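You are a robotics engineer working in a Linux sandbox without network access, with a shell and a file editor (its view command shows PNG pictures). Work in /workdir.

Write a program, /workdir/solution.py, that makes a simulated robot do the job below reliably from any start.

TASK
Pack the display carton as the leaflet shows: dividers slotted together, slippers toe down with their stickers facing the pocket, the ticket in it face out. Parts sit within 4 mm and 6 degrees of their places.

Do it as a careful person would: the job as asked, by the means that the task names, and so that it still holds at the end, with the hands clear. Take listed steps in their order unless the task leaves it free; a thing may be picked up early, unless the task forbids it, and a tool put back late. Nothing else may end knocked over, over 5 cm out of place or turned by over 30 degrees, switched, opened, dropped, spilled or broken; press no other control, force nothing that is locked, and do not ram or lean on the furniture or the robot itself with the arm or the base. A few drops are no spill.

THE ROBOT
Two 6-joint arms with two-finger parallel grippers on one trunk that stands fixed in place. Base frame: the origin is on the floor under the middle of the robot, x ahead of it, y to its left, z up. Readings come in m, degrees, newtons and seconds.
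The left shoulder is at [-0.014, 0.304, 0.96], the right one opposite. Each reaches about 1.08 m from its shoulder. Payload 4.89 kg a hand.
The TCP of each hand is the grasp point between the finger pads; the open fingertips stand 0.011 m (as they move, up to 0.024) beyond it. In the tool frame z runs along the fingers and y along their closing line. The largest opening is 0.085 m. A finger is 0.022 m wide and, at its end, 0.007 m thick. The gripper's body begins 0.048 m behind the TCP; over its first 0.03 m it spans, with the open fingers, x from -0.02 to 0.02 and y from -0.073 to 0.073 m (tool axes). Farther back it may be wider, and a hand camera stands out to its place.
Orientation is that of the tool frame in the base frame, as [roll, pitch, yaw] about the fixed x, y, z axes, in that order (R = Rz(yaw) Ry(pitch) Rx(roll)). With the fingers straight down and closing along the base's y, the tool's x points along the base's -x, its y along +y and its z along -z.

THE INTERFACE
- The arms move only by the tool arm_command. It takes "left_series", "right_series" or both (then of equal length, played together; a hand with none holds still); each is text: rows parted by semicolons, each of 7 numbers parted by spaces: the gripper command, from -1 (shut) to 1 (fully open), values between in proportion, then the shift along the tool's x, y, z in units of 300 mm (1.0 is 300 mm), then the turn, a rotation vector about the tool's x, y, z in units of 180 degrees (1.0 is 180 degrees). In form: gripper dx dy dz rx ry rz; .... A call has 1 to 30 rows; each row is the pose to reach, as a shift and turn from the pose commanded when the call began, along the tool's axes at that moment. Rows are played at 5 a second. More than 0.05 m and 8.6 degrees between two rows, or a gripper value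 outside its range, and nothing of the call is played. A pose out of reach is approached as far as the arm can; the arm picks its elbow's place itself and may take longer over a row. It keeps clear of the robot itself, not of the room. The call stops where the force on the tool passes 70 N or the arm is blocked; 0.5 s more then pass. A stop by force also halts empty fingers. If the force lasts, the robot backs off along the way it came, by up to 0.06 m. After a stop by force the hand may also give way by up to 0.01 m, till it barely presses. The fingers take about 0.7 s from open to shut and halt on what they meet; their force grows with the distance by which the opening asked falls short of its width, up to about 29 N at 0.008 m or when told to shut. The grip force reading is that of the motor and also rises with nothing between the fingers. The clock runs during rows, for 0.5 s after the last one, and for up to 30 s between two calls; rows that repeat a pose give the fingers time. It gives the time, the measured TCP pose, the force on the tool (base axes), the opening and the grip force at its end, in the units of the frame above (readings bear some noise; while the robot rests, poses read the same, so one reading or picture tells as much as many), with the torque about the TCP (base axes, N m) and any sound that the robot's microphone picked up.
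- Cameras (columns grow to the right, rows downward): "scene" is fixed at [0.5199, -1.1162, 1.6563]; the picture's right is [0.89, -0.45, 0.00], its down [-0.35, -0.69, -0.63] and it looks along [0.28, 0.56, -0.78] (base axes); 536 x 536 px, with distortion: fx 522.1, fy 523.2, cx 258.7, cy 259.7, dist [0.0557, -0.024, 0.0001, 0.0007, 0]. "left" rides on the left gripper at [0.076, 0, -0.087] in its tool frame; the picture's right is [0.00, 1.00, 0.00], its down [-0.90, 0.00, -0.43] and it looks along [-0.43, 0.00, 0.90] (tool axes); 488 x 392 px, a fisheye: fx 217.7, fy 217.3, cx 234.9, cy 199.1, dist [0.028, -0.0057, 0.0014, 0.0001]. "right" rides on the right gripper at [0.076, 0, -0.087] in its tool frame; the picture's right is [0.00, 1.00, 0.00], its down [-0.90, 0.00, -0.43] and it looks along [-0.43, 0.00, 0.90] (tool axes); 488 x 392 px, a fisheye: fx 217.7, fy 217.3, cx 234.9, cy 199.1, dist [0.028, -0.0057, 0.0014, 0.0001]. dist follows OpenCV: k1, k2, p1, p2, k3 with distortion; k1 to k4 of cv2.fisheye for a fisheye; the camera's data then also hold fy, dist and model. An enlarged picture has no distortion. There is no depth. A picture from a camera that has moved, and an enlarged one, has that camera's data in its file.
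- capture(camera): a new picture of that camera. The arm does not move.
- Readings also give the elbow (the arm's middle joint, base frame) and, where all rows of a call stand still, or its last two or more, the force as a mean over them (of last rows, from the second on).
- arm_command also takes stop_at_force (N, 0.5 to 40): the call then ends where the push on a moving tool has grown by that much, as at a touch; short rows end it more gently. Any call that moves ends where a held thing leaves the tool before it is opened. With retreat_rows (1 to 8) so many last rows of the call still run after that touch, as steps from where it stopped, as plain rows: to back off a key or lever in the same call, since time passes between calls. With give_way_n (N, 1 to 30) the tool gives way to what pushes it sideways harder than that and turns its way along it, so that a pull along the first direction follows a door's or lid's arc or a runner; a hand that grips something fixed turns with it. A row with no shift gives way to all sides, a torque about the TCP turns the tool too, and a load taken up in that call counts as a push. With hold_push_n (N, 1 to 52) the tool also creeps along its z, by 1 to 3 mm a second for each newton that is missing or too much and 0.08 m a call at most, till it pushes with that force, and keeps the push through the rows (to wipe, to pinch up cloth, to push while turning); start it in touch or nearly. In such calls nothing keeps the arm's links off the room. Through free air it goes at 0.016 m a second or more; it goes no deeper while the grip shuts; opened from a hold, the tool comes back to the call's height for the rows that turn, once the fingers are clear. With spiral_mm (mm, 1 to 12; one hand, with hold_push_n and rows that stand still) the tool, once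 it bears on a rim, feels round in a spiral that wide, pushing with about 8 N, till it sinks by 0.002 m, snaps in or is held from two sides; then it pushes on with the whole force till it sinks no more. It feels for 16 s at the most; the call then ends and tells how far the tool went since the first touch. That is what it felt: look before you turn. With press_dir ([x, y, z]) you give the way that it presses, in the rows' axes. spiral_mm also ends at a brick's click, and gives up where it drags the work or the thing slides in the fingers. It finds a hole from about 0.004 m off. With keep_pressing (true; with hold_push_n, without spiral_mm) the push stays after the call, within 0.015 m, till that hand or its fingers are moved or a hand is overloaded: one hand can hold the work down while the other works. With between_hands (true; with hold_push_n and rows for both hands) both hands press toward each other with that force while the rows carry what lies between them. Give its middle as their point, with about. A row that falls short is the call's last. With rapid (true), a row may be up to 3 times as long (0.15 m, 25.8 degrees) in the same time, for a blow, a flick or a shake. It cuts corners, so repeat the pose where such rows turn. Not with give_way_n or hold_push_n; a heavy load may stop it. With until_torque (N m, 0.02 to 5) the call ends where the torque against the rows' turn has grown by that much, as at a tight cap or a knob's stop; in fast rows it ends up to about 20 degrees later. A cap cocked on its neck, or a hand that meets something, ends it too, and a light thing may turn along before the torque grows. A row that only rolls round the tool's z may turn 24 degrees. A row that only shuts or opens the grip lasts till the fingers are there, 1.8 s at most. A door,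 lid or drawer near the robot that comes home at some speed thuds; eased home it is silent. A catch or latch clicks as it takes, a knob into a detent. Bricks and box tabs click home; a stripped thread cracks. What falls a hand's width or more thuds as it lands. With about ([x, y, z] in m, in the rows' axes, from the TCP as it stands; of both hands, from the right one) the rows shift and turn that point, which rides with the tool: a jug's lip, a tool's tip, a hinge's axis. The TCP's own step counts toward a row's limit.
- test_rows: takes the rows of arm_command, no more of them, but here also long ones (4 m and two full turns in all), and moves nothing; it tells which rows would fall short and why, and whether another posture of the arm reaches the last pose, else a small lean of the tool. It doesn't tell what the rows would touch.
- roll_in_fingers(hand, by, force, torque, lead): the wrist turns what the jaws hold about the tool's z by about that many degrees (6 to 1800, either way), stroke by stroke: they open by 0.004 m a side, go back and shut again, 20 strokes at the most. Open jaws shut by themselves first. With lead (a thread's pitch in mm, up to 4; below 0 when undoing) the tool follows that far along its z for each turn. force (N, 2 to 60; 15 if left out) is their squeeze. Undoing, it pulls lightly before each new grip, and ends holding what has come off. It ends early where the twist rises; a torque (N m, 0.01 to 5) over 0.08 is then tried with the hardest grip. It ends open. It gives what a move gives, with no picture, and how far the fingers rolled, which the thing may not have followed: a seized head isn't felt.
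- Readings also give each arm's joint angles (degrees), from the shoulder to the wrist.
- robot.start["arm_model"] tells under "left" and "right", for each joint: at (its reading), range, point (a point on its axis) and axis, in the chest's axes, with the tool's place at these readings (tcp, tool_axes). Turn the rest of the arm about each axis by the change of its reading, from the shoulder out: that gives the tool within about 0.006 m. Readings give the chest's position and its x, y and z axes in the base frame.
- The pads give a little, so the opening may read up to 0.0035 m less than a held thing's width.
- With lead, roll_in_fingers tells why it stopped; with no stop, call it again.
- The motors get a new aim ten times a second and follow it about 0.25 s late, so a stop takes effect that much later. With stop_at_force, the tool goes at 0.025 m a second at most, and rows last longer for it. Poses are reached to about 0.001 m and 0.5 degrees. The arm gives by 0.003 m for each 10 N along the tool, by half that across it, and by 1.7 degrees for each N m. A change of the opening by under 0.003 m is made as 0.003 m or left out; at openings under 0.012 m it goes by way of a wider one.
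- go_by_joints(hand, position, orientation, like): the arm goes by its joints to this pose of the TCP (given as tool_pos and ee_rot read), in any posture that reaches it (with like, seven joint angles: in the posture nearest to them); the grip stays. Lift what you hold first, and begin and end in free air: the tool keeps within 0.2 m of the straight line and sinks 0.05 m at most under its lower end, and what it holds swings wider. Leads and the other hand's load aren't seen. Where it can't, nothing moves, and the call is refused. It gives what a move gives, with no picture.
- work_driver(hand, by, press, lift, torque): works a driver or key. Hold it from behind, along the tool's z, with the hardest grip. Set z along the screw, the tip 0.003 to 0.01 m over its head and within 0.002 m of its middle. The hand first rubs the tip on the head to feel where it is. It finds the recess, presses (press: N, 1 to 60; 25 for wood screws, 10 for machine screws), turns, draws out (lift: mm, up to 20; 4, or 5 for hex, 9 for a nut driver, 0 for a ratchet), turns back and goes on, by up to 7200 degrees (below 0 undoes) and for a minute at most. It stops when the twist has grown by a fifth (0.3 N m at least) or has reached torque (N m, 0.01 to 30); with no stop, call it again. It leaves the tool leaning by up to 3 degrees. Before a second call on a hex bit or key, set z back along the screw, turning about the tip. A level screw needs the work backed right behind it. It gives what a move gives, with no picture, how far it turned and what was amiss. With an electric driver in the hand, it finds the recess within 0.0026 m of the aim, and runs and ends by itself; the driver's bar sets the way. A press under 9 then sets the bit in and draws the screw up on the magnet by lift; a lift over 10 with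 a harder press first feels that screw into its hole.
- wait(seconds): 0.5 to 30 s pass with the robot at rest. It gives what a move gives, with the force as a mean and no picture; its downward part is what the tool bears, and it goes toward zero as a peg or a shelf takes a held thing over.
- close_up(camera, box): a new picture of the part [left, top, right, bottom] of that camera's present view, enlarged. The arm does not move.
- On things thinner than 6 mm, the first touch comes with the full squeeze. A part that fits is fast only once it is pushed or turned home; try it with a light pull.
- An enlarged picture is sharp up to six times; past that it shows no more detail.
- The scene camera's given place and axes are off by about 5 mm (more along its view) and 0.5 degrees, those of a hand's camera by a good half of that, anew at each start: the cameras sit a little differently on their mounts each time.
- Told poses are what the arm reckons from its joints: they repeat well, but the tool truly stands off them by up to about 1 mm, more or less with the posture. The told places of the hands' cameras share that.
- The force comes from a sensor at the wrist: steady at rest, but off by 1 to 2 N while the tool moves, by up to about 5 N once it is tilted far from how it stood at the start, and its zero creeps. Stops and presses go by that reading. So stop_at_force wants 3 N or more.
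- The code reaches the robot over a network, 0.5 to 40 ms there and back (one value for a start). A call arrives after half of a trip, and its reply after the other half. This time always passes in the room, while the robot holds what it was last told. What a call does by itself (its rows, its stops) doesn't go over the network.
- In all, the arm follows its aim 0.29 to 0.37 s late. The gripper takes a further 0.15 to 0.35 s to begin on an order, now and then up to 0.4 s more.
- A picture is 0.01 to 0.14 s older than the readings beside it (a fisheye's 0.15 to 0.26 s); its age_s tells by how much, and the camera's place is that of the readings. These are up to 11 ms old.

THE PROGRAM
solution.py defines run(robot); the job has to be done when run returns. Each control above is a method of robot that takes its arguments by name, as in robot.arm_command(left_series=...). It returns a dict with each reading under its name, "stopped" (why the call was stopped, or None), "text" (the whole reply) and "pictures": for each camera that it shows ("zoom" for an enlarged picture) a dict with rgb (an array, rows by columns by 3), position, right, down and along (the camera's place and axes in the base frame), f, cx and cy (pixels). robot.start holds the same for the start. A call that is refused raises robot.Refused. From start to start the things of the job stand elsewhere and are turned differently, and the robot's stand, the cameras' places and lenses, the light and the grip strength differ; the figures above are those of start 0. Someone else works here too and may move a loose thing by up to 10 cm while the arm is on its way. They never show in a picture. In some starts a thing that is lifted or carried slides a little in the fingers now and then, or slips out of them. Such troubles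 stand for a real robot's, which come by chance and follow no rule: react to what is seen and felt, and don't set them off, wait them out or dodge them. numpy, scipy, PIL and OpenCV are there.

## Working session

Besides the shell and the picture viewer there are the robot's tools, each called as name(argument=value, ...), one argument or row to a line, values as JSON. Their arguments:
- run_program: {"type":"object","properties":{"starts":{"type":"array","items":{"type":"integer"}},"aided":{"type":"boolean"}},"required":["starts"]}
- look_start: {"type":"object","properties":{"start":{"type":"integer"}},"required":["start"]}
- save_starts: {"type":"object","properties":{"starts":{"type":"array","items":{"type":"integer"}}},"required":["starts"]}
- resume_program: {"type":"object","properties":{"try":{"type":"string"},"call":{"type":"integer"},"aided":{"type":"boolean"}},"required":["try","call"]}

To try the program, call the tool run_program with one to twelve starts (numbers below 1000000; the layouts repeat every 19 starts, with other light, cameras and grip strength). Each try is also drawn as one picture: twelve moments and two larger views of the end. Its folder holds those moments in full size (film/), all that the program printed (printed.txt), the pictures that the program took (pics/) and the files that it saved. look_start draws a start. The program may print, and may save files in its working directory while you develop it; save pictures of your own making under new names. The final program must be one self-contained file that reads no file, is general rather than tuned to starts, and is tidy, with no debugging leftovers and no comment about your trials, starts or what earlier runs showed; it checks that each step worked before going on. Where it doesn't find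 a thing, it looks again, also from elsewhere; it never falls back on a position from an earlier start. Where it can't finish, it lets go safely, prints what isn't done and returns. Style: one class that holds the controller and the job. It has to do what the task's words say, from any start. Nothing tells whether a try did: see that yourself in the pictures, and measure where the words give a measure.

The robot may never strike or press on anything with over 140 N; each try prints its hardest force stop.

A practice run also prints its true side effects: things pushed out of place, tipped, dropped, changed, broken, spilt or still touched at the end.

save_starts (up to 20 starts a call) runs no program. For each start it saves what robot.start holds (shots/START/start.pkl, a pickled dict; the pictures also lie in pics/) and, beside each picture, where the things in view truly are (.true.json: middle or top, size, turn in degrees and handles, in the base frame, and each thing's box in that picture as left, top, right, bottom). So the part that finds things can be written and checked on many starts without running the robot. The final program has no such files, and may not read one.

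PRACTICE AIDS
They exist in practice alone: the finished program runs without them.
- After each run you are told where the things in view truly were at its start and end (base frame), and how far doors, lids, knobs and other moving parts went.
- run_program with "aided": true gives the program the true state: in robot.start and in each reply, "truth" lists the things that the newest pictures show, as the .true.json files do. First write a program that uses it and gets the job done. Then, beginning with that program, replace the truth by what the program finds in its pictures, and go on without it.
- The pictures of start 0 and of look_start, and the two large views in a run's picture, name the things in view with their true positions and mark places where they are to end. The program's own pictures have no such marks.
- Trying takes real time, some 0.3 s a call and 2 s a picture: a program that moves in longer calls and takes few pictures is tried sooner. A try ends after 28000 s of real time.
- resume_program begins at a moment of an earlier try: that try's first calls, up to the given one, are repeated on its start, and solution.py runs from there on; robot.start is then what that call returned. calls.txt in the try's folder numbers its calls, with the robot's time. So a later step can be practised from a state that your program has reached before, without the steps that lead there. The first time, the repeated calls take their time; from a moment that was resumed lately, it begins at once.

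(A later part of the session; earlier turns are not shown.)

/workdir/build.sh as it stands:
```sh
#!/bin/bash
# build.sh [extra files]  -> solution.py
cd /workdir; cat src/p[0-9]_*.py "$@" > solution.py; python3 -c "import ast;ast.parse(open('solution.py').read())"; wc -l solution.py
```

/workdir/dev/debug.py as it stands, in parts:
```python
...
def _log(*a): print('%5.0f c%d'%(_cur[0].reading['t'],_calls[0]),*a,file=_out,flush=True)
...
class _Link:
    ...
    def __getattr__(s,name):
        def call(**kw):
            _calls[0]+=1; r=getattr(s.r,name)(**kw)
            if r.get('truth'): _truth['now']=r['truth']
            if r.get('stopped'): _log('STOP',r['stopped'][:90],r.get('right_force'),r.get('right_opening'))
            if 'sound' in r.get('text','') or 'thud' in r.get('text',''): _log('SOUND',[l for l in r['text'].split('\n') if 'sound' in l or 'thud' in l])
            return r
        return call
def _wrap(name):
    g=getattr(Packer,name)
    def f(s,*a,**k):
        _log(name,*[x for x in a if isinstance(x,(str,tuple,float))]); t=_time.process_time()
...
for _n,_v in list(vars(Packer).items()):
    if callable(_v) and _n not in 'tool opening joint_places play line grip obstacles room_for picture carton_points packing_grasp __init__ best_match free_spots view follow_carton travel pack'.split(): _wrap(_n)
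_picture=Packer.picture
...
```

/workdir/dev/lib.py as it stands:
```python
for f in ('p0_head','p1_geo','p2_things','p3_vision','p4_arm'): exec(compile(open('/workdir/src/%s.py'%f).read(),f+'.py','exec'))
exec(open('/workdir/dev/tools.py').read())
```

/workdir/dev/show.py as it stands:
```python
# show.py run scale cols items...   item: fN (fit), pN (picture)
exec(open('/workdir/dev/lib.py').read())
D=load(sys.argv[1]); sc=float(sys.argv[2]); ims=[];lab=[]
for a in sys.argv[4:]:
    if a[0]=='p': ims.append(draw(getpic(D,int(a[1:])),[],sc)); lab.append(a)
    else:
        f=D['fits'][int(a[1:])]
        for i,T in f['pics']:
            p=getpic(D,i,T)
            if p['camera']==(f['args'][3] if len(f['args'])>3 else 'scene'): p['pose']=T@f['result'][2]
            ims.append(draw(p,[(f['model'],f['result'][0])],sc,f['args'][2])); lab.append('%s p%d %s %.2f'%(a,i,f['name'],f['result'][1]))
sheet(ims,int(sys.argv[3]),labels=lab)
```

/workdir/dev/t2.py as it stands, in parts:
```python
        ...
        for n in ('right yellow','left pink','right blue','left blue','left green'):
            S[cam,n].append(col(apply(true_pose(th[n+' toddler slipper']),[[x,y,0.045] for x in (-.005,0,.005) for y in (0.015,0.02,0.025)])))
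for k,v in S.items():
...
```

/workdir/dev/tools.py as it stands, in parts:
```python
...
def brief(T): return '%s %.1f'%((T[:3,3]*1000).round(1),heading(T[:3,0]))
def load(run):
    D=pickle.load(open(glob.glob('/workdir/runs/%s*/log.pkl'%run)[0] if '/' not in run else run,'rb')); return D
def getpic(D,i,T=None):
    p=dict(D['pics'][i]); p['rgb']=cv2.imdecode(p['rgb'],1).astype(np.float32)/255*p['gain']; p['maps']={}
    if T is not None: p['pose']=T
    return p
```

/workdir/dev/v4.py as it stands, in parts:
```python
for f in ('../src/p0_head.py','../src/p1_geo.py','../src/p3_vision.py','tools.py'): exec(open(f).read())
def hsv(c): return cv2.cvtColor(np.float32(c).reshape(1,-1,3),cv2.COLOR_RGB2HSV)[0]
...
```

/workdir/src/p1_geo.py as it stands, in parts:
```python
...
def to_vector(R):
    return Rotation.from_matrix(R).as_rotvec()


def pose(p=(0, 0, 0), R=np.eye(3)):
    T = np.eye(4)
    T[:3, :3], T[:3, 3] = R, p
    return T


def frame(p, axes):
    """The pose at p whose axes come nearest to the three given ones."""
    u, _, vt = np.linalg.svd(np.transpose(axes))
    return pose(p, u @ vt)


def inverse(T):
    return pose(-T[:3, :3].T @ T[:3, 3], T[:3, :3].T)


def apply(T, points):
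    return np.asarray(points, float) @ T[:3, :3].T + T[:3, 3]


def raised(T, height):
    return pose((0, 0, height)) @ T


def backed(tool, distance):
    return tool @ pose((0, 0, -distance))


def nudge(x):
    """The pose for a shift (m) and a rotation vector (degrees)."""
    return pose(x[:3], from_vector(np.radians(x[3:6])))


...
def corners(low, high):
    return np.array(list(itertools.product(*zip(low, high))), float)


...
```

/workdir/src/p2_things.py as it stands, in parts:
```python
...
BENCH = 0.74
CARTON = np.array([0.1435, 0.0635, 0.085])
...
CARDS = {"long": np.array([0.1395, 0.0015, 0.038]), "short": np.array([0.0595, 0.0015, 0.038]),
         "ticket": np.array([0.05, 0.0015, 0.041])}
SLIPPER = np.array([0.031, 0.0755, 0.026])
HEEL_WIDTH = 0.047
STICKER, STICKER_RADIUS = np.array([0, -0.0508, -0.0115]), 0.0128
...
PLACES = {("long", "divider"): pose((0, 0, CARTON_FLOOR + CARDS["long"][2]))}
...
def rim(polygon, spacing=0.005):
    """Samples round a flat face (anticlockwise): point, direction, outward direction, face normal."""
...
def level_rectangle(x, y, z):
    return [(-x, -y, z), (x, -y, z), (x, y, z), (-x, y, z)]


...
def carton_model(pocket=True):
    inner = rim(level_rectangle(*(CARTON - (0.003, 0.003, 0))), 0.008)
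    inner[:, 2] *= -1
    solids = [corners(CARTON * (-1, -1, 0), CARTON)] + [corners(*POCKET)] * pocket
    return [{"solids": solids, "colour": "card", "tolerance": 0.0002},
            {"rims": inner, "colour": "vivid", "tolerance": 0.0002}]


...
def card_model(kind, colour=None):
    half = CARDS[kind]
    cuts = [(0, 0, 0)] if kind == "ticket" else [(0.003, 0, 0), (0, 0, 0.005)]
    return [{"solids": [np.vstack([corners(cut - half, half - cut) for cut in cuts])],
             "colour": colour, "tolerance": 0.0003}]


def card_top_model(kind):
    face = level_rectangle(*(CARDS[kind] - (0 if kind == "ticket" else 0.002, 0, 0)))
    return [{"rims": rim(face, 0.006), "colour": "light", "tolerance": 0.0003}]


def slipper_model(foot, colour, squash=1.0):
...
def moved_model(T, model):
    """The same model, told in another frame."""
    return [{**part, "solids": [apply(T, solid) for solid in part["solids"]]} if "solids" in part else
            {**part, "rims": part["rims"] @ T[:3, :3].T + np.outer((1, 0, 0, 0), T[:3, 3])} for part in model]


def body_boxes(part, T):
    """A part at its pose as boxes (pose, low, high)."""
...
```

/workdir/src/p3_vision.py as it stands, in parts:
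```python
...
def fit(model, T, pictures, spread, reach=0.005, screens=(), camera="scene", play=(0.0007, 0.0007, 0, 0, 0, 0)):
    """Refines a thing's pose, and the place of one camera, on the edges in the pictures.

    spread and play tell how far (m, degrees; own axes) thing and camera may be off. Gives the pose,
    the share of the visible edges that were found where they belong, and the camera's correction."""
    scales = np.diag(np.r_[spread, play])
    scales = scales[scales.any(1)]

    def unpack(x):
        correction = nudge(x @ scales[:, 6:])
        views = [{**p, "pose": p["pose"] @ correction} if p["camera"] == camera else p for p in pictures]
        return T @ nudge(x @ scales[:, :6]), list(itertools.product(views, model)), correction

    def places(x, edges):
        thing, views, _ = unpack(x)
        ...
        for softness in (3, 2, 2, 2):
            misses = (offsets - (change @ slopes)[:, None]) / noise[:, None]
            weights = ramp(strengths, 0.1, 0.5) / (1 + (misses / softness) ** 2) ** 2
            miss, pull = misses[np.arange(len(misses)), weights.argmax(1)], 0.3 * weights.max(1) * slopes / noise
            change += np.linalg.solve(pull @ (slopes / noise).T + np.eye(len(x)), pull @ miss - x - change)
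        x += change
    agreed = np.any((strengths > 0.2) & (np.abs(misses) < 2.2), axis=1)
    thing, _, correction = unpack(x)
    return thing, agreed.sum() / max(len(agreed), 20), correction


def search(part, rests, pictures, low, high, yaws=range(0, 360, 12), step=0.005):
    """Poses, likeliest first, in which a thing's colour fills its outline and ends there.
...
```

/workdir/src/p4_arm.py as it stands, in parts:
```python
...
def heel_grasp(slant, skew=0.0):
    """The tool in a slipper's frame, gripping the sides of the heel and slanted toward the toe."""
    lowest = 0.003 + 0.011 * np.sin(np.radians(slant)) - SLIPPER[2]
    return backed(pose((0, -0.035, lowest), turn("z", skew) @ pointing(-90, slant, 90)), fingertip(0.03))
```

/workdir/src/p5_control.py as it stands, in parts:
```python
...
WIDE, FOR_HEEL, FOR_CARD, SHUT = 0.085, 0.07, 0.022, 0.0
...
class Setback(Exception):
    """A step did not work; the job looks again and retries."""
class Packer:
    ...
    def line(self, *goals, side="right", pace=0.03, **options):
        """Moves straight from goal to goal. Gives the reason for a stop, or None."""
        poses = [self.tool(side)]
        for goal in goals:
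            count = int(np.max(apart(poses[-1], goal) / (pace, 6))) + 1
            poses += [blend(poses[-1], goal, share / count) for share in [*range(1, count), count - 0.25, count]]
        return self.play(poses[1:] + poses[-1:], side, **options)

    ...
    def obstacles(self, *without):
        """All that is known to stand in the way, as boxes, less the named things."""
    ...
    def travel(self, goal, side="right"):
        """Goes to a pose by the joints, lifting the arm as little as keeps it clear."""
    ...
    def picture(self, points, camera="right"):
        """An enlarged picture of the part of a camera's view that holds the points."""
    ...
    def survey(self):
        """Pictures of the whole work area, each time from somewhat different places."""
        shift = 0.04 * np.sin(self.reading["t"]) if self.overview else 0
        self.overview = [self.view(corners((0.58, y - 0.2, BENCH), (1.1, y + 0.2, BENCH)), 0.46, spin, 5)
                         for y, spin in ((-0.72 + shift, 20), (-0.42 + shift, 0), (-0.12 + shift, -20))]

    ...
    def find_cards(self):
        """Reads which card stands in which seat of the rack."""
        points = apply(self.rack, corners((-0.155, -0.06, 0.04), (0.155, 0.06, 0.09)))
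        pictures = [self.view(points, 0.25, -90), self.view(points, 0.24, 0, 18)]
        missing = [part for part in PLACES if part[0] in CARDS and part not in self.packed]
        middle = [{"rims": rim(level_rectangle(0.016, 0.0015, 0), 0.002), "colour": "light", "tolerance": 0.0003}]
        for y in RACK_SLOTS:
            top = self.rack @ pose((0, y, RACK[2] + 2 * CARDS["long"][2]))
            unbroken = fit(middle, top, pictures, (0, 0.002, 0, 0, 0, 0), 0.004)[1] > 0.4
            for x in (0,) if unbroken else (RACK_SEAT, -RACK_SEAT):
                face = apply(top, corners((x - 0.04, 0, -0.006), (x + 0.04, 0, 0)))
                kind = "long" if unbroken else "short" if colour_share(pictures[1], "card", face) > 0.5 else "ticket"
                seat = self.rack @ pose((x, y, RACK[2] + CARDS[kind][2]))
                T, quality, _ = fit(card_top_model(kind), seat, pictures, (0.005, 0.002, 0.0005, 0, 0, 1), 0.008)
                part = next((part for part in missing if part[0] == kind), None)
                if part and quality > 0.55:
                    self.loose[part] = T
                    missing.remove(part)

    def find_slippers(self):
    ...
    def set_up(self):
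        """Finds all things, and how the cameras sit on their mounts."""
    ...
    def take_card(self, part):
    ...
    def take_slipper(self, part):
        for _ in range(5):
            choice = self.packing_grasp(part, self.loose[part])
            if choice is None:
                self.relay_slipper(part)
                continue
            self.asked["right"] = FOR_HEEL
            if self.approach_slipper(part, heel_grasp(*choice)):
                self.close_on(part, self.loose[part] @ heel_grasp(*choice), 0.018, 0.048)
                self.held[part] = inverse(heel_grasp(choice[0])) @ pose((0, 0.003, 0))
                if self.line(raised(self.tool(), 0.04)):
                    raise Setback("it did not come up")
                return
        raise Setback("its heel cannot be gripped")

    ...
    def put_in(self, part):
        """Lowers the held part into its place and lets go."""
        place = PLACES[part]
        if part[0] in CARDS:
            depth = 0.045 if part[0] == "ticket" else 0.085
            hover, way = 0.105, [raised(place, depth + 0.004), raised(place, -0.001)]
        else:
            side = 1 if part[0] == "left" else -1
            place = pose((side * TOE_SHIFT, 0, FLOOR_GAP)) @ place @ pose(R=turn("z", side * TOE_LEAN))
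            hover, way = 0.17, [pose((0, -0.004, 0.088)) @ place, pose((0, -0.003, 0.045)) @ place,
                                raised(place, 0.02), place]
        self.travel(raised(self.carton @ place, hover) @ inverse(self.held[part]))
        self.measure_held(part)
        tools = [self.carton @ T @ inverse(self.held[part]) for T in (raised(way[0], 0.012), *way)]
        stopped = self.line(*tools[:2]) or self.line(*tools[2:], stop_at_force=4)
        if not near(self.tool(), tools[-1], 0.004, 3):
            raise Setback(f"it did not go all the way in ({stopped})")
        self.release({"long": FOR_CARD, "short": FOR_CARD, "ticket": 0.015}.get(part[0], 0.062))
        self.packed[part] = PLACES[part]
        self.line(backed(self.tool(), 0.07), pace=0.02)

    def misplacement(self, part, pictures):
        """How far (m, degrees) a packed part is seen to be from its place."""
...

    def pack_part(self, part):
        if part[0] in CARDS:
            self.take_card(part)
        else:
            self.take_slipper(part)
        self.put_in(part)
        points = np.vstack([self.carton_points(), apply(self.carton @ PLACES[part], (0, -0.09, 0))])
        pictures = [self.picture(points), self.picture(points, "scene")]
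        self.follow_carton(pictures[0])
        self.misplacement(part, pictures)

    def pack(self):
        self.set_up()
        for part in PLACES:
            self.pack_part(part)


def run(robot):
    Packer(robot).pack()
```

```bash
cd /workdir && grep -v "find_slippers q\|best_match" runs/013_start0/out.txt | sed 's/  */ /g; s/cam \[ *-\?0\. -\?0\. 0\. 0\. 0\. 0\.\]//' | grep -v "put_in\|release\|take_\|measure_held (\|misplacement (" | cut -c1-150
```

```text
 0 c0 set_up
 4 c2 survey
 14 c8 find_carton
 27 c14 calibrate right (0.005, 0.005, 0, 0, 0, 2) 0.008 (0.003, 0.003, 0.003, 0.3, 0.3, 0.3)
 27 c14 fit 21 calibrate q 0.80 [ 1.4 -2.5 0. 0. 0. 0.1] cam [-2.4 -1.6 -1.5 -0.1 0.1 0. ] [4, 5, 6]
 27 c14 find_cards
 35 c18 fit 32 find_cards q 0.72 [0. 0.4 0. 0. 0. 0. ]  [7, 8]
 35 c18 fit 33 find_cards q 0.94 [ 0.9 0.4 -0.1 0. 0. -0.2]  [7, 8]
 35 c18 fit 34 find_cards q 0.33 [0. 0.4 0. 0. 0. 0. ]  [7, 8]
 35 c18 fit 35 find_cards q 1.00 [ 1.4 -0.2 0.1 0. 0. -0.2]  [7, 8]
 35 c18 fit 36 find_cards q 1.00 [ 1. 0.3 0.2 0. 0. -0.2]  [7, 8]
 35 c18 fit 37 find_cards q 0.29 [ 0. -0.6 0. 0. 0. 0. ]  [7, 8]
 35 c18 fit 38 find_cards q 0.99 [ 1.2 -0.4 0.3 0. 0. -0.2]  [7, 8]
 35 c18 fit 39 find_cards q 0.98 [ 0.9 0.2 0.3 0. 0. -0.2]  [7, 8]
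 35 c19 calibrate scene (0, 0, 0, 0, 0, 0) 0.035 (0.006, 0.006, 0.006, 0.5, 0.5, 0.5)
 35 c19 fit 40 calibrate q 1.00 [0. 0. 0. 0. 0. 0.] cam [ 0.4 0.3 -5.8 -0.3 0.1 0.7] [9]
 35 c19 find_slippers
 35 c19 cpu find_slippers 9
 35 c19 cpu set_up 13
 35 c19 pack_part ('long', 'divider')
 48 c20 close_on ('long', 'divider') 0.001 0.006
 52 c22 opening 2.9 24.0
 56 c26 fit 138 measure_held q 0.97 [ 1.4 0.1 -0.4 0.1 -0.2 0.1] cam [0.3 0.1 0. 0. 0. 0. ] [10, 11]
 56 c26 fit 139 follow_carton q 0.95 [ 0.3 0.5 0. 0. 0. -0. ]  [10]
 58 c28 STOP stopped in row 6 (right hand): the force on the tool changed by as much as was asked; the [-0.3, -0.2, 0.6] 0.0029
 66 c32 fit 140 follow_carton q 0.98 [ 0.8 -0.3 0. 0. 0. 0.1]  [12]
 66 c32 fit 141 misplacement q 0.93 [ 1. 0.2 0.3 -0. -0.1 -0. ] cam [-0. 0.1 0. 0. 0. 0. ] [12, 13]
 66 c32 PLACED ('long', 'divider') [ 1. 0.2 0.3 -0. -0.1 -0. ]
 66 c32 pack_part ('short', 'divider 1')
 68 c33 close_on ('short', 'divider 1') 0.001 0.006
 72 c35 opening 2.9 23.7
 79 c39 fit 142 measure_held q 0.95 [ 0.4 -0.5 -0.6 0.1 0.5 -0.3] cam [ 0.3 -0. 0. 0. 0. 0. ] [14, 15]
 79 c39 fit 143 follow_carton q 0.99 [ 0.2 0.3 0. 0. 0. -0. ]  [14]
 80 c41 STOP stopped in row 5 (right hand): the force on the tool changed by as much as was asked; the [-0.2, -0.2, 0.2] 0.0029
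 88 c45 fit 144 follow_carton q 0.99 [-0. 0. 0. 0. 0. -0.]  [16]
 88 c45 fit 145 misplacement q 0.95 [-0. -0.4 0.3 -0. 0.3 -0.2] cam [0.1 0.1 0. 0. 0. 0. ] [16, 17]
 88 c45 PLACED ('short', 'divider 1') [ 0.4 -0. 0.3 -0.3 0. -0.2]
 88 c45 pack_part ('short', 'divider 2')
 92 c46 close_on ('short', 'divider 2') 0.001 0.006
 96 c48 opening 2.9 23.4
 102 c52 fit 146 measure_held q 0.96 [ 1. -0.5 -0.1 0. 0.1 -0.2] cam [0.3 0. 0. 0. 0. 0. ] [18, 19]
 102 c52 fit 147 follow_carton q 0.97 [ 0.4 -0.1 0. 0. 0. -0.1]  [18]
 103 c54 STOP stopped in row 5 (right hand): the force on the tool changed by as much as was asked; the [0.3, -0.5, 0.7] 0.0029
 111 c58 fit 148 follow_carton q 0.97 [0.3 0.3 0. 0. 0. 0. ]  [20]
 111 c58 fit 149 misplacement q 0.95 [-0.2 -0.3 0.5 -0. 0.4 -0.3] cam [0.1 0.2 0. 0. 0. 0. ] [20, 21]
 111 c58 PLACED ('short', 'divider 2') [ 0.3 -0.2 0.5 -0.4 0. -0.3]
 111 c58 pack_part ('short', 'divider 3')
 115 c59 close_on ('short', 'divider 3') 0.001 0.006
 119 c61 opening 2.9 23.9
 125 c65 fit 150 measure_held q 0.97 [ 0.2 -0.4 0.6 0. 0.7 -0.2] cam [ 0.3 -0. 0. 0. 0. 0. ] [22, 23]
 125 c65 fit 151 follow_carton q 0.99 [-0.1 0.3 0. 0. 0. -0. ]  [22]
 134 c71 fit 152 follow_carton q 0.96 [ 0.2 -0. 0. 0. 0. 0.1]  [24]
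 134 c71 fit 153 misplacement q 1.00 [-0.1 -0.3 0.4 -0. 0.4 -0.2] cam [0.2 0.1 0. 0. 0. 0. ] [24, 25]
 134 c71 PLACED ('short', 'divider 3') [ 0.3 -0.1 0.4 -0.4 0. -0.2]
 134 c71 pack_part ('left', 'green')
 134 c71 approach_slipper ('left', 'green')
 138 c73 fit 154 approach_slipper q 0.95 [-0.5 -2.1 -0. 0. 0. 0. ]  [26]
 138 c73 close_on ('left', 'green') 0.018 0.048
 144 c75 opening 31.2 26.6
 152 c80 fit 155 measure_held q 0.78 [-1.5 0.5 8.5 4.4 0.3 -2.5] cam [2.2 0.3 0. 0. 0. 0. ] [27, 28, 29]
 152 c80 fit 156 follow_carton q 1.00 [-0.6 -1.6 0. 0. 0. 0. ]  [27]
 161 c86 fit 157 follow_carton q 0.71 [ 0.9 -0.7 0. 0. 0. -0.5]  [30]
 161 c86 fit 158 misplacement q 0.95 [-5. 1. 2.2 0.6 1.4 -5.7] cam [0.2 0.1 0. 0. 0. 0. ] [30, 31]
 161 c86 PLACED ('left', 'green') [ 5. -2.2 -1. -0.6 5.7 -1.4]
 161 c86 pack_part ('left', 'blue')
 161 c86 approach_slipper ('left', 'blue')
 167 c88 fit 159 approach_slipper q 0.97 [ 0.2 -1.4 0.6 0. 0. -0.1]  [32]
 167 c88 close_on ('left', 'blue') 0.018 0.048
 174 c90 opening 29.6 26.8
 183 c96 fit 160 measure_held q 0.77 [-1. -0.5 7.6 1.2 0.4 0.9] cam [2.3 1.4 0. 0. 0. 0. ] [33, 34, 35]
 183 c96 fit 161 follow_carton q 0.61 [ 0.1 -0.5 0. 0. 0. -0. ]  [33]
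 192 c102 fit 162 follow_carton q 0.65 [-0.9 -0.3 0. 0. 0. -0.1]  [36]
 192 c102 fit 163 misplacement q 0.93 [-5.4 0.8 0.3 0.2 -1.3 -1.8] cam [0.3 0.3 0. 0. 0. 0. ] [36, 37]
 192 c102 PLACED ('left', 'blue') [ 5.4 -0.3 -0.8 -0.2 1.8 1.3]
 192 c102 pack_part ('left', 'pink')
 192 c102 approach_slipper ('left', 'pink')
 199 c104 fit 164 approach_slipper q 0.97 [-0.3 -1.5 0.5 0. 0. -0.1]  [38]
 199 c104 close_on ('left', 'pink') 0.018 0.048
 205 c106 opening 29.6 26.1
 214 c112 fit 165 measure_held q 0.78 [-0.4 -0.7 8.1 1.2 0.2 0.9] cam [2.6 1.3 0. 0. 0. 0. ] [39, 40, 41]
 214 c112 fit 166 follow_carton q 0.81 [ 0.7 -0.4 0. 0. 0. -0. ]  [39]
 224 c118 fit 167 follow_carton q 0.70 [-0.2 -0.6 0. 0. 0. 0.4]  [42]
 224 c118 fit 168 misplacement q 0.97 [-5.1 0.4 1.2 0.5 -1.3 -2.6] cam [0.1 0.3 0. 0. 0. 0. ] [42, 43]
 224 c118 PLACED ('left', 'pink') [ 5.1 -1.2 -0.4 -0.5 2.6 1.3]
 224 c118 pack_part ('left', 'yellow')
 224 c118 relay_slipper ('left', 'yellow')
 224 c118 approach_slipper ('left', 'yellow')
 228 c120 fit 169 approach_slipper q 0.87 [-0.8 0.5 0.1 0. 0. -0.1]  [44]
 228 c120 close_on ('left', 'yellow') 0.015 0.064
 234 c122 opening 38.4 23.0
 240 c125 STOP stopped in row 4 (right hand): the force on the tool changed by as much as was asked; the [0.0, 0.0, 0.0] 0.0365
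 246 c127 approach_slipper ('left', 'yellow')
 250 c129 fit 170 approach_slipper q 0.15 [-8.5 -4.1 -0. 0. 0. 4.9]  [45]
 250 c129 SETBACK in approach_slipper it is not where it was
 250 c129 SETBACK in pack_part it is not where it was
Traceback (most recent call last):
 File "solution.py", line 1073, in run
 try: job(p)
 ~~~^^^
 File "solution.py", line 1070, in job
 def job(p): p.pack()
 ~~~~~~^^
 File "solution.py", line 1020, in pack
 self.pack_part(part)
 ~~~~~~~~~~~~~~^^^^^^
 File "solution.py", line 1053, in f
 try: r=g(s,*a,**k)
 ~^^^^^^^^^^
 File "solution.py", line 1010, in pack_part
 File "solution.py", line 1053, in f
 try: r=g(s,*a,**k)
 ~^^^^^^^^^^
 File "solution.py", line 1053, in f
 try: r=g(s,*a,**k)
 ~^^^^^^^^^^
 File "solution.py", line 887, in approach_slipper
 raise Setback("it is not where it was")
<run_path>.Setback: it is not where it was
```

```bash
cd /workdir/dev && cat > t6.py <<'E'
exec(open('lib.py').read())
D=load('013')
print(brief(D['fits'][170]['T']))
for k,part in ((155,('left','green')),(160,('left','blue')),(165,('left','pink'))):
    f=D['fits'][k]; P=[getpic(D,i,T) for i,T in f['pics']]
    m0=slipper_model(*part,P[0]['opening']/HEEL_WIDTH)
    A=np.vstack(m0[0]['solids']);B=np.vstack(f['model'][0]['solids']); H=np.eye(4); H[:3]=np.linalg.lstsq(np.c_[A,np.ones(len(A))],B,rcond=None)[0].T
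    print(part,P[0]['opening'])
    for sq in (0.56,0.58,0.6,0.62,0.64):
        T,q,c=fit(moved_model(H,slipper_model(*part,sq)),f['T'],P,*f['args']); E=inverse(H)@inverse(f['T'])@T@H
        print(sq,'%.2f'%q,E[:3,3]*1000,np.degrees(to_vector(E[:3,:3])),c[:2,3]*1000)
E
python3 t6.py; python3 show.py 013 0.8 3 f160 f163 f170
```

```text
[ 930. -120.  766.] 0.0
('left', 'green') 0.0308
0.56 0.72 [-3.21 -7.21  6.16] [0.85 0.38 4.96] [0.47 0.13]
0.58 0.93 [-3.71  0.04  0.64] [-1.33  0.39  5.02] [-1.23  0.07]
0.6 0.96 [-3.27 -0.38 -1.19] [0.09 2.92 5.21] [-0.8  0.1]
0.62 0.95 [-3.4  -0.38 -2.15] [0.39 2.15 5.31] [-0.22 -0.14]
0.64 0.86 [-3.74  4.02 -5.97] [-0.3   2.65  4.68] [2.02 0.61]
('left', 'blue') 0.0296
0.56 0.85 [-0.61 -0.21  1.07] [-0.95  0.19 -0.14] [-1.46  0.05]
0.58 0.88 [-0.76 -0.28  0.07] [-0.07  0.73  0.19] [-0.99  0.38]
0.6 0.89 [-0.83 -0.18 -1.1 ] [0.53 0.73 0.31] [-0.3   0.41]
0.62 0.77 [-0.72  4.51 -5.26] [0.3  0.97 0.06] [2.1  1.45]
0.64 0.73 [-0.68  4.94 -6.14] [0.38 1.67 0.3 ] [2.49 1.35]
('left', 'pink') 0.0296
0.56 0.83 [-0.63  0.45  0.8 ] [-0.44  1.34 -0.06] [-1.57  0.37]
0.58 0.96 [-0.97  0.42 -0.03] [0.11 0.9  0.2 ] [-1.01  0.42]
0.6 0.94 [-1.06  0.61 -1.23] [0.35 0.64 0.25] [-0.23  0.25]
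0.62 0.91 [-1.24  0.77 -2.36] [0.46 0.07 0.4 ] [0.74 0.21]
0.64 0.75 [-0.74  5.7  -6.39] [0.4  2.43 0.42] [2.68 0.84]
```

View /workdir/dev/a.png

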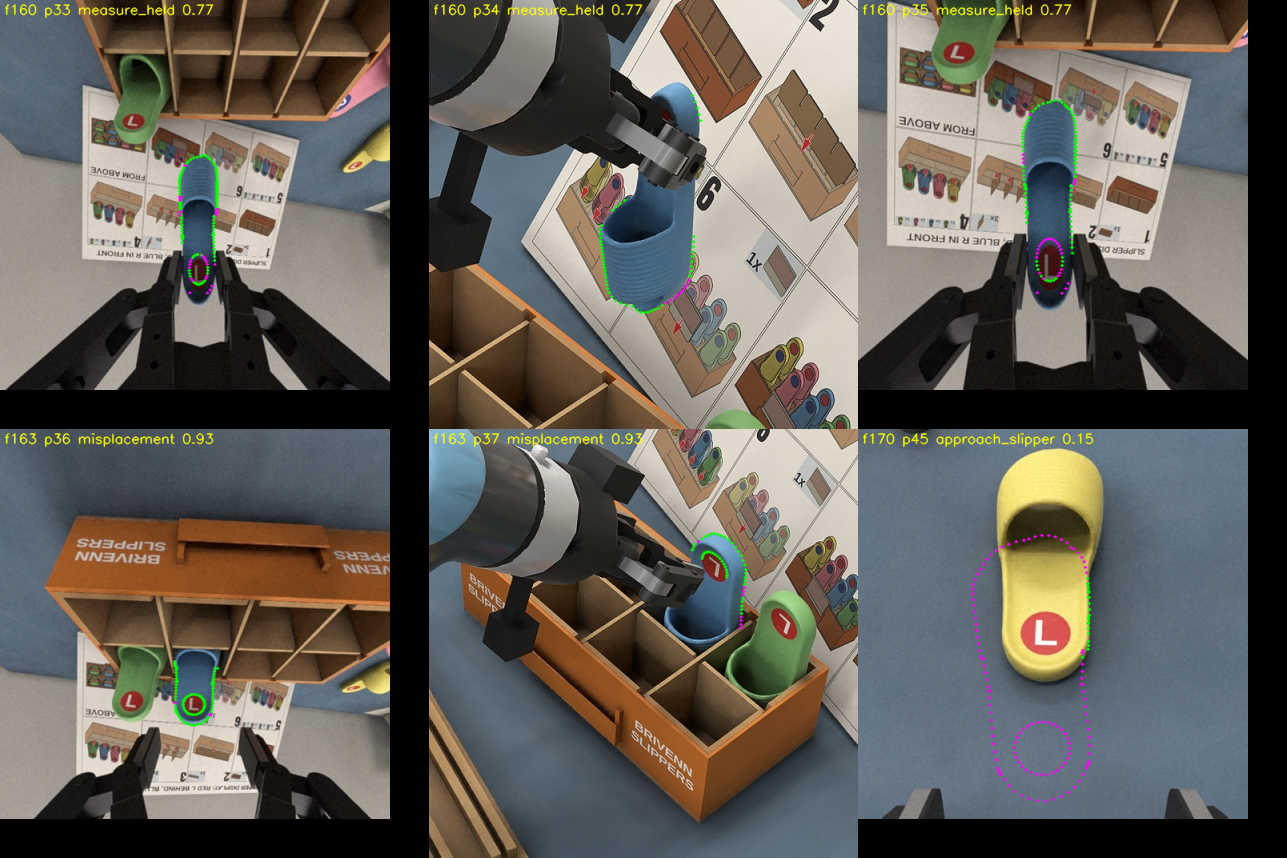

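```bash
cd /workdir/dev && python3 show.py 013 1 3 f161 f162 f157
```

```text
(no output)
```

View /workdir/dev/a.png

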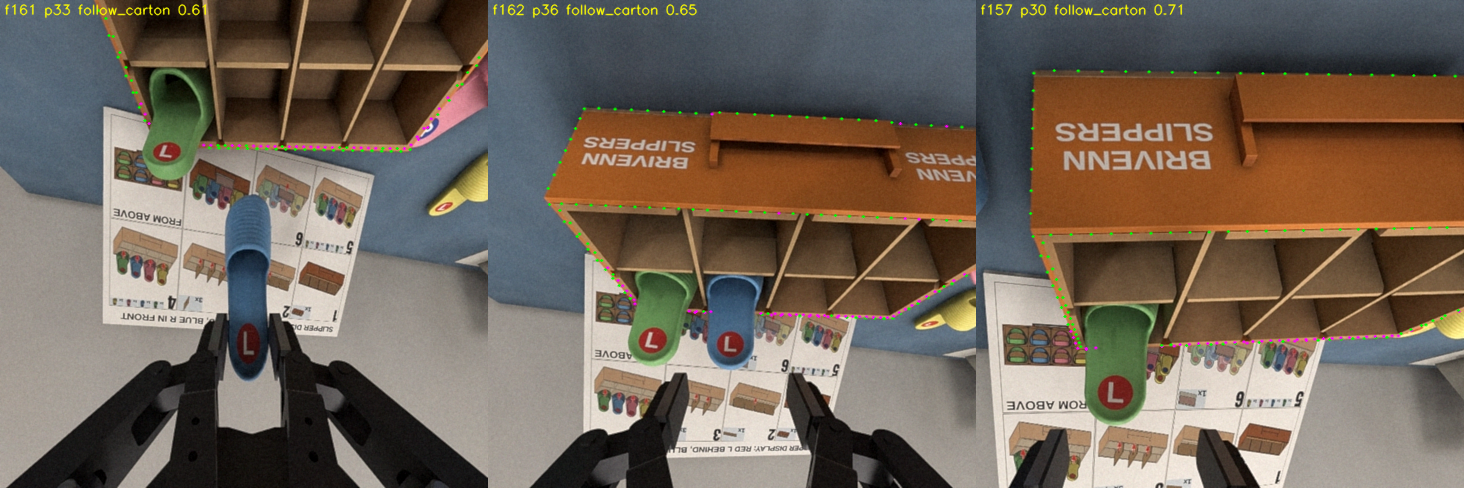

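```bash
cd /workdir && cat > dev/ed.py <<'E'
import re
class F:
    def __init__(s,n): s.p='/workdir/'+n; s.t=open(s.p).read()
    def rep(s,a,b):
        assert s.t.count(a)==1,(s.t.count(a),a); s.t=s.t.replace(a,b); return s
    def fn(s,name,new):
        m=re.search(r'^( *)def %s\(.*\n(?:\1 .*\n|\n(?=\1 ))*'%name,s.t,re.M); assert m,name
        s.t=s.t[:m.start()]+new.strip('\n')+('\n' if new else '')+s.t[m.end()+(0 if new else 1):]; return s
    def save(s): open(s.p,'w').write(s.t)
E
python3 - <<'E'
exec(open('/workdir/dev/ed.py').read())
f=F('src/p3_vision.py')
f.rep('''    spread and play tell how far (m, degrees; own axes) thing and camera may be off. Gives the pose,
    the share of the visible edges that were found where they belong, and the camera's correction."""
    scales = np.diag(np.r_[spread, play])
''','''    spread and play tell how far (m, degrees; own axes) thing and camera may be off; a seventh spread
    lets the thing's width vary by that share. Gives the pose, the share of the visible edges that
    were found where they belong, and the camera's correction."""
    scales = np.diag(np.r_[play, spread, 0])
''')
f.rep('''        correction = nudge(x @ scales[:, 6:])
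''','''        values = x @ scales
        correction, thing = nudge(values[:6]), T @ nudge(values[6:12]) @ np.diag([1 + values[12], 1, 1, 1])
''')
f.rep("return T @ nudge(x @ scales[:, :6]), list(","return thing, list(")
f.rep("    return thing, agreed.sum()","    return frame(thing[:3, 3], thing[:3, :3].T), agreed.sum()")
f.save()
f=F('src/p2_things.py')
f.rep("HEEL_WIDTH = 0.047","HEEL_WIDTH = 0.05")
f.fn('card_top_model','''
def card_top_model(kind):
    return [{"rims": rim(level_rectangle(*(CARDS[kind] - (0 if kind == "ticket" else 0.002, 0, 0))), 0.008),
             "colour": "light", "tolerance": 0.0004}]
''')
f.save()
f=F('src/p5_control.py')
f.fn('follow_carton','''
    def follow_carton(self, pictures):
        """Updates the carton's pose from pictures in which it should be about where it was."""
        dividers = [part for part in self.packed if part[0] in ("long", "short")]
        model = carton_model() + [moved_model(PLACES[part], card_top_model(part[0]))[0] for part in dividers]
        screens = self.obstacles("bench", "carton", "leaflet", *dividers)
        screens += [box for part, T in self.held.items() for box in body_boxes(part, self.tool() @ T)]
        T, quality, _ = fit(model, self.carton, pictures, (0.003, 0.003, 0.0003, 0, 0, 1.5), 0.008, screens)
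        if quality < 0.55:
            raise Setback("the carton is not where it was")
        self.carton = raised(T, (BENCH - T[2, 3]) / 2)
''')
f.fn('measure_held','''
    def round_place(self, part):
        """Points round the opening by which a part goes into its place."""
        x, y, _ = PLACES[part][:3, 3]
        half = CARTON[0] + 0.01 if part[0] == "long" else 0.08
        return apply(self.carton, corners((x - half, -0.07, 0.05), (x + half, 0.07, CARTON[2])))

    def measure_held(self, part):
        """Above the carton: measures how the part sits in the fingers, and where the carton is."""
        T, half = self.tool() @ self.held[part], CARDS.get(part[0], SLIPPER) + 0.012
        points, opening = apply(T, corners(-half, half)), self.round_place(part)
        pictures = [self.picture(np.vstack([points, opening]), "scene"), self.picture(opening)]
        if part[0] in CARDS:
            model, spread = card_model(part[0]), (0.004, 0.0005, 0.005, 0.5, 3, 0.5)
        else:
            pictures.append(self.picture(points))
            model, spread = slipper_model(*part, self.opening() / HEEL_WIDTH), (0.001, 0.004, 0.004, 3, 2, 3, 0.03)
        grip = pose(inverse(self.held[part])[:3, 3])
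        T, quality, _ = fit(moved_model(inverse(grip), model), T @ grip, pictures, spread, 0.018)
        if quality < 0.6:
            raise Setback("it does not sit in the fingers as it should")
        self.held[part] = inverse(self.tool()) @ T @ inverse(grip)
        self.follow_carton(pictures[:2])
''')
f.rep("self.held[part] = inverse(heel_grasp(choice[0])) @ pose((0, 0.003, 0))","self.held[part] = self.held[part] @ pose((0, 0.003, 0))")
f.rep("hover, way = 0.105, [raised","way = [raised")
f.rep('''hover, way = 0.17, [pose((0, -0.004, 0.088)) @ place, pose((0, -0.003, 0.045)) @ place,
                                raised(place, 0.02), place]
        self.travel(raised(self.carton @ place, hover) @ inverse(self.held[part]))
''','''way = [pose((0, -0.004, 0.084)) @ place, pose((0, -0.003, 0.045)) @ place, raised(place, 0.02), place]
        hover = raised(self.carton @ place, 0.103) @ inverse(self.held[part])
        self.travel(hover if part[0] in CARDS else raised(hover, 0.07))
        if self.line(hover):
            raise Setback("it was lost over the carton")
''')
f.rep('''        self.line(backed(self.tool(), 0.07), pace=0.02)

    def mis''','''        self.line(backed(self.tool(), 0.04), raised(backed(self.tool(), 0.06), 0.05))

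    def mis''')
a=f.t.index('    def pack_part(')
f.t=f.t[:a]+'''    def pack_part(self, part):
        if part not in self.held and part not in self.packed:
            if part not in self.loose:
                raise Setback("it is not found")
            if part[0] in CARDS:
                self.take_card(part)
            else:
                self.take_slipper(part)
        if part in self.held:
            self.put_in(part)
        half = CARDS.get(part[0], SLIPPER)
        points = np.vstack([self.round_place(part), apply(self.carton @ PLACES[part], corners(-half, half))])
        pictures = [self.picture(points), self.picture(points, "scene")]
        self.follow_carton(pictures)
        self.misplacement(part, pictures)

    def recover(self):
        if self.opening() < 0.001:
            self.held.clear()
        if not self.held:
            self.grip(max(self.asked["right"], FOR_CARD))
        self.line(raised(self.tool(), max(BENCH + 0.2 - self.tool()[2, 3], 0)))
        if not self.held:
            self.survey()
            self.loose = {part: T for part, T in self.loose.items() if part[0] in CARDS}
            self.find_slippers()

    def pack(self):
        self.set_up()
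        for part in PLACES:
            for attempt in range(3):
                try:
                    self.pack_part(part)
                    break
                except Setback as setback:
                    if "not found" in str(setback):
                        break
                    self.recover()


def run(robot):
    Packer(robot).pack()
'''
f.save()
f=F('dev/debug.py')
f.rep('''            if r.get('truth'): _truth['now']=r['truth']
''','''            if r.get('truth'):
                tool=np.array(r.get('right_tool_pos',_cur[0].reading['right_tool_pos']))
                for t in r['truth']:
                    o=[u for u in _truth.get('now',[]) if u['name']==t['name']]
                    if o and min(np.linalg.norm(np.subtract(u['centre'],t['centre'])) for u in o)>0.006 and not any(t['name'].split()[0] in (h[0],'size') for h in _cur[0].held if not r.get('stopped')):
                        _log('MOVED',t['name'],o[0]['centre'],o[0]['yaw'],'->',t['centre'],t['yaw'],t['tilt'],t['foot_top_z'],'tool',tool.round(2).tolist())
                _truth['now']=r['truth']
''')
f.rep("if r.get('stopped'): _log('STOP',r['stopped'][:90],","if r.get('stopped'): _log('STOP' if 'as much as' not in r['stopped'] else '  touch',r['stopped'][11:70],")
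f.rep("free_spots view","free_spots round_place view")
f.rep("        try: r=g(s,*a,**k)\n        except Setback as e: _log('SETBACK in',name,e); raise","        try: r=g(s,*a,**k)\n        except Setback as e:\n            if not hasattr(e,'seen'): _log('SETBACK in',name,*[x for x in a if isinstance(x,tuple)][:1],e); e.seen=1\n            raise")
f.save()
E
cat > dev/sum.py <<'E'
# sum.py run-prefix [-v]: compact summary
import glob,re,sys,numpy as np
np.set_printoptions(precision=1,suppress=True,linewidth=200)
allq={};allp=[]
for d in sorted(glob.glob('/workdir/runs/%s*'%sys.argv[1])):
    try: L=[re.sub(' +',' ',l.strip()) for l in open(d+'/out.txt')]
    except Exception as e: print(d,e); continue
    print('==',d.split('/')[-1],L[-1][:60]); last={}; first={}
    for l in L:
        m=re.match(r'\d+ c\d+ fit (\d+) (\w+) q (\S+)',l)
        if m and not m[2].startswith(('find_','best_')): allq.setdefault(m[2],[]).append((float(m[3]),d.split('start')[-1]+':'+m[1]))
        m=re.search(r"PLACED \('(\w+)', '([\w ]+)'\) \[(.*)\]",l)
        if m: last[m[1],m[2]]=np.array(m[3].split(),float); first.setdefault((m[1],m[2]),last[m[1],m[2]])
        if re.search('SETBACK|MOVED|STOP|SOUND|Error|Setback|NOTE|Refused',l): print('  ',l.replace(' toddler slipper','').replace("'",'')[:170])
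    print('   placed',' '.join('%s%s %.1f/%.0f'%(k[0][0].upper(),k[1][0],np.linalg.norm(v[:3]),np.linalg.norm(v[3:])) for k,v in last.items()))
    allp+=[v*((1,1,1,1,1,1) if k[0]=='left' else (-1,1,1,1,-1,-1)) for k,v in first.items() if k[0] in('left','right')]
for k,v in allq.items(): print(k,'median %.2f'%np.median([a for a,_ in v]),' '.join('%.2f@%s'%a for a in sorted(v)[:5]))
if allp: print('first placements',len(allp),'mean',np.mean(allp,0),'sd',np.std(allp,0),'x',np.percentile(np.array(allp)[:,0],[0,10,25,50,75,90,100]))
E
./build.sh dev/debug.py
```

```text
1119 solution.py
```

run_program(
  starts=[2],
  aided=true,
)

```text
start 2: the program ran to its end; ended at 498 s after 314 calls; force stops 0; side effects: display green right is still touched; picture: runs/014_start2/film.png
truly, at the start (base frame, m): display carton middle [0.905, -0.449, 0.782], turned -90.0 degrees; long divider middle [0.738, -0.42, 0.786], turned -90.0 degrees; size ticket middle [0.648, -0.497, 0.789], turned -90.0 degrees; short divider middle [0.693, -0.343, 0.786], turned -90.0 degrees; short divider middle [0.693, -0.497, 0.786], turned -90.0 degrees; short divider middle [0.648, -0.343, 0.786], turned -90.0 degrees; left yellow toddler slipper middle [0.939, -0.024, 0.766], turned -78.0 degrees; right yellow toddler slipper middle [0.706, -0.645, 0.766], turned -85.0 degrees; left pink toddler slipper middle [0.73, -0.783, 0.766], turned -22.0 degrees; right pink toddler slipper middle [0.937, -0.137, 0.766], turned 84.0 degrees; left blue toddler slipper middle [0.903, -0.661, 0.766], turned -84.0 degrees; right blue toddler slipper middle [0.746, -0.159, 0.766], turned -74.0 degrees; left green toddler slipper middle [0.7, -0.03, 0.766], turned -94.0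 degrees; right green toddler slipper middle [1.047, -0.765, 0.766], turned -97.0 degrees; hinge pin middle [0.679, 0.16, 0.757], turned -90.0 degrees; cartridge fuse middle [0.675, 0.234, 0.759], turned -90.0 degrees
truly, at the end (base frame, m): display carton middle [0.897, -0.364, 0.782], turned -80.0 degrees; long divider middle [0.899, -0.365, 0.793], turned -87.0 degrees; size ticket middle [0.644, -0.497, 0.789], turned -90.0 degrees; short divider middle [0.894, -0.318, 0.826], turned -9.0 degrees; short divider middle [0.902, -0.285, 0.829], turned 11.0 degrees; short divider middle [0.921, -0.366, 0.83], turned -32.0 degrees; left yellow toddler slipper middle [0.995, -0.378, 0.776], turned -2.0 degrees; right yellow toddler slipper middle [0.855, -0.152, 0.765], turned -16.0 degrees; left pink toddler slipper middle [0.911, -0.388, 0.854], turned -116.0 degrees; right pink toddler slipper middle [0.95, -0.14, 0.766], turned 85.0 degrees; left blue toddler slipper middle [0.999, -0.641, 0.766], turned 5.0 degrees; right blue toddler slipper middle [0.975, -0.542, 0.784], turned 57.0 degrees; left green toddler slipper middle [0.942, -0.467, 0.817], turned 103.0 degrees; right green toddler slipper middle [0.657, -0.457, 0.903], turned -5.0 degrees; insulating bar middle [0.74, 0.49, 0.765], turned -90.0 degrees
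```

```bash
cd /workdir && python3 dev/sum.py 014; grep PLACED runs/014*/out.txt | sed 's/  */ /g' | cut -d' ' -f5-
```

```text
== 014_start2 496 c313 recover
   61 c29 MOVED long divider [0.909, -0.452, 0.869] -90.0 -> [0.91, -0.453, 0.863] -90.0 0 [0.825, 0.901] tool [0.91, -0.43, 0.9]
   62 c29 SETBACK in put_in (long, divider) it did not go all the way in (stopped in row 1 (right hand): the force on the tool changed by as much as was asked; the commanded
   68 c36 MOVED long divider [0.909, -0.455, 0.871] -91.0 -> [0.91, -0.457, 0.849] -91.0 7 [0.795, 0.904] tool [0.91, -0.43, 0.89]
   70 c36 SETBACK in put_in (long, divider) it did not go all the way in (stopped in row 2 (right hand): the force on the tool changed by as much as was asked; the commanded
   76 c43 MOVED long divider [0.91, -0.46, 0.87] -91.0 -> [0.91, -0.461, 0.859] -91.0 2 [0.815, 0.903] tool [0.91, -0.44, 0.9]
   78 c43 SETBACK in put_in (long, divider) it did not go all the way in (stopped in row 1 (right hand): the force on the tool changed by as much as was asked; the commanded
   96 c54 MOVED short divider [0.693, -0.343, 0.786] -90.0 -> [0.911, -0.388, 0.807] 0.0 0 [0.769, 0.845] tool [0.89, -0.39, 0.85]
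   99 c54 SETBACK in put_in (short, divider 1) it did not go all the way in (stopped in row 4 (right hand): the force on the tool changed by as much as was asked; the comman
   106 c61 MOVED short divider [0.693, -0.343, 0.786] -90.0 -> [0.911, -0.387, 0.807] 0.0 0 [0.769, 0.845] tool [0.89, -0.39, 0.85]
   109 c61 SETBACK in put_in (short, divider 1) it did not go all the way in (stopped in row 4 (right hand): the force on the tool changed by as much as was asked; the comma
   116 c68 MOVED short divider [0.693, -0.343, 0.786] -90.0 -> [0.911, -0.386, 0.807] 0.0 0 [0.769, 0.845] tool [0.89, -0.39, 0.85]
   119 c68 SETBACK in put_in (short, divider 1) it did not go all the way in (stopped in row 4 (right hand): the force on the tool changed by as much as was asked; the comma
   138 c79 MOVED short divider [0.911, -0.455, 0.869] 0.0 -> [0.912, -0.454, 0.836] 0.0 0 [0.798, 0.874] tool [0.89, -0.45, 0.87]
   138 c79 MOVED short divider [0.911, -0.455, 0.869] 0.0 -> [0.916, -0.396, 0.826] 20.0 90 [0.825, 0.828] tool [0.89, -0.45, 0.87]
   141 c79 SETBACK in put_in (short, divider 2) it did not go all the way in (stopped in row 2 (right hand): the force on the tool changed by as much as was asked; the comma
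   147 c86 MOVED short divider [0.911, -0.453, 0.869] 0.0 -> [0.912, -0.454, 0.836] 0.0 0 [0.798, 0.874] tool [0.89, -0.45, 0.87]
   150 c86 SETBACK in put_in (short, divider 2) it did not go all the way in (stopped in row 2 (right hand): the force on the tool changed by as much as was asked; the comma
   156 c93 MOVED short divider [0.912, -0.454, 0.87] 0.0 -> [0.912, -0.454, 0.836] 0.0 0 [0.797, 0.874] tool [0.89, -0.45, 0.87]
   158 c93 SETBACK in put_in (short, divider 2) it did not go all the way in (stopped in row 2 (right hand): the force on the tool changed by as much as was asked; the comma
   177 c104 MOVED short divider [0.912, -0.455, 0.839] 0.0 -> [0.911, -0.468, 0.831] 20.0 74 [0.812, 0.85] tool [0.89, -0.52, 0.9]
   178 c104 SETBACK in put_in (short, divider 3) it did not go all the way in (stopped in row 1 (right hand): the force on the tool changed by as much as was asked; the comm
   185 c111 MOVED short divider [0.911, -0.469, 0.827] 21.0 -> [0.911, -0.523, 0.864] 0.0 1 [0.826, 0.903] tool [0.89, -0.52, 0.9]
   186 c111 SETBACK in put_in (short, divider 3) it did not go all the way in (stopped in row 1 (right hand): the force on the tool changed by as much as was asked; the comm
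   193 c118 SETBACK in put_in (short, divider 3) it did not go all the way in (stopped in row 1 (right hand): the force on the tool changed by as much as was asked; the comm
   223 c133 MOVED left green [0.936, -0.558, 0.902] 90.0 -> [0.939, -0.558, 0.834] 90.0 90 [0.758, 0.91] tool [0.94, -0.56, 0.89]
   226 c133 SETBACK in put_in (left, green) it did not go all the way in (stopped in row 6 (right hand): the force on the tool changed by as much as was asked; the commanded
   233 c141 MOVED left green [0.935, -0.561, 0.903] 90.0 -> [0.938, -0.562, 0.833] 90.0 90 [0.757, 0.91] tool [0.94, -0.56, 0.89]
   237 c141 SETBACK in put_in (left, green) it did not go all the way in (stopped in row 7 (right hand): the force on the tool changed by as much as was asked; the commanded
   244 c149 MOVED left green [0.934, -0.564, 0.903] 90.0 -> [0.938, -0.564, 0.833] 90.0 90 [0.757, 0.91] tool [0.94, -0.56, 0.89]
   248 c149 SETBACK in put_in (left, green) it did not go all the way in (stopped in row 6 (right hand): the force on the tool changed by as much as was asked; the commanded
   260 c154 STOP row 1 (right hand): the held thing left the tool; the comma [-2.9, 0.1, 2.9] 0.0349
   264 c157 MOVED display carton [0.907, -0.465, 0.782] -91.0 -> [0.883, -0.372, 0.782] -85.0 0 [0.74, 0.825] tool [0.94, -0.49, 1.05]
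   271 c161 SETBACK in measure_held (left, blue) the carton is not where it was
   276 c167 SETBACK in measure_held (left, blue) the carton is not where it was
   281 c173 SETBACK in measure_held (left, blue) the carton is not where it was
   282 c175 SOUND [heard: thud]
   295 c180 MOVED display carton [0.882, -0.367, 0.782] -85.0 -> [0.898, -0.362, 0.782] -79.0 0 [0.74, 0.825] tool [0.94, -0.42, 1.05]
   302 c184 SETBACK in measure_held (left, pink) the carton is not where it was
   307 c190 SETBACK in measure_held (left, pink) the carton is not where it was
   312 c196 SETBACK in measure_held (left, pink) the carton is not where it was
   336 c208 SETBACK in measure_held (left, yellow) the carton is not where it was
   341 c214 SETBACK in measure_held (left, yellow) the carton is not where it was
   346 c220 SETBACK in measure_held (left, yellow) the carton is not where it was
   371 c232 SETBACK in measure_held (right, yellow) the carton is not where it was
   376 c238 SETBACK in measure_held (right, yellow) the carton is not where it was
   380 c244 SETBACK in measure_held (right, yellow) the carton is not where it was
   393 c249 SETBACK in close_on (right, pink) the fingers met something on their way in
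   400 c253 SETBACK in close_on (right, pink) the fingers met something on their way in
   407 c257 SETBACK in close_on (right, pink) the fingers met something on their way in
   436 c269 SETBACK in measure_held (right, blue) the carton is not where it was
   441 c275 SETBACK in measure_held (right, blue) the carton is not where it was
   446 c281 SETBACK in measure_held (right, blue) the carton is not where it was
   468 c292 SETBACK in measure_held (right, green) the carton is not where it was
   473 c298 SETBACK in measure_held (right, green) the carton is not where it was
   478 c304 SETBACK in measure_held (right, green) the carton is not where it was
   485 c307 MOVED right green [0.655, -0.462, 0.85] -3.0 -> [0.657, -0.461, 0.834] -4.0 46 [0.759, 0.91] tool [0.65, -0.5, 0.88]
   486 c307 SETBACK in close_on (ticket, card) the fingers met something on their way in
   490 c310 MOVED right green [0.655, -0.459, 0.849] -4.0 -> [0.657, -0.46, 0.833] -4.0 44 [0.759, 0.907] tool [0.65, -0.5, 0.87]
   491 c310 SETBACK in close_on (ticket, card) the fingers met something on their way in
   495 c313 MOVED right green [0.655, -0.459, 0.85] -4.0 -> [0.658, -0.458, 0.834] -5.0 38 [0.764, 0.903] tool [0.65, -0.5, 0.87]
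   496 c313 SETBACK in close_on (ticket, card) the fingers met something on their way in
   placed 
calibrate median 0.79 0.74@2:21 0.84@2:39
measure_held median 0.92 0.83@2:155 0.85@2:194 0.86@2:190 0.87@2:180 0.87@2:183
follow_carton median 0.08 0.03@2:203 0.03@2:205 0.03@2:208 0.04@2:201 0.04@2:210
approach_slipper median 0.97 0.89@2:168 0.94@2:199 0.97@2:161 0.97@2:175 0.97@2:206
```

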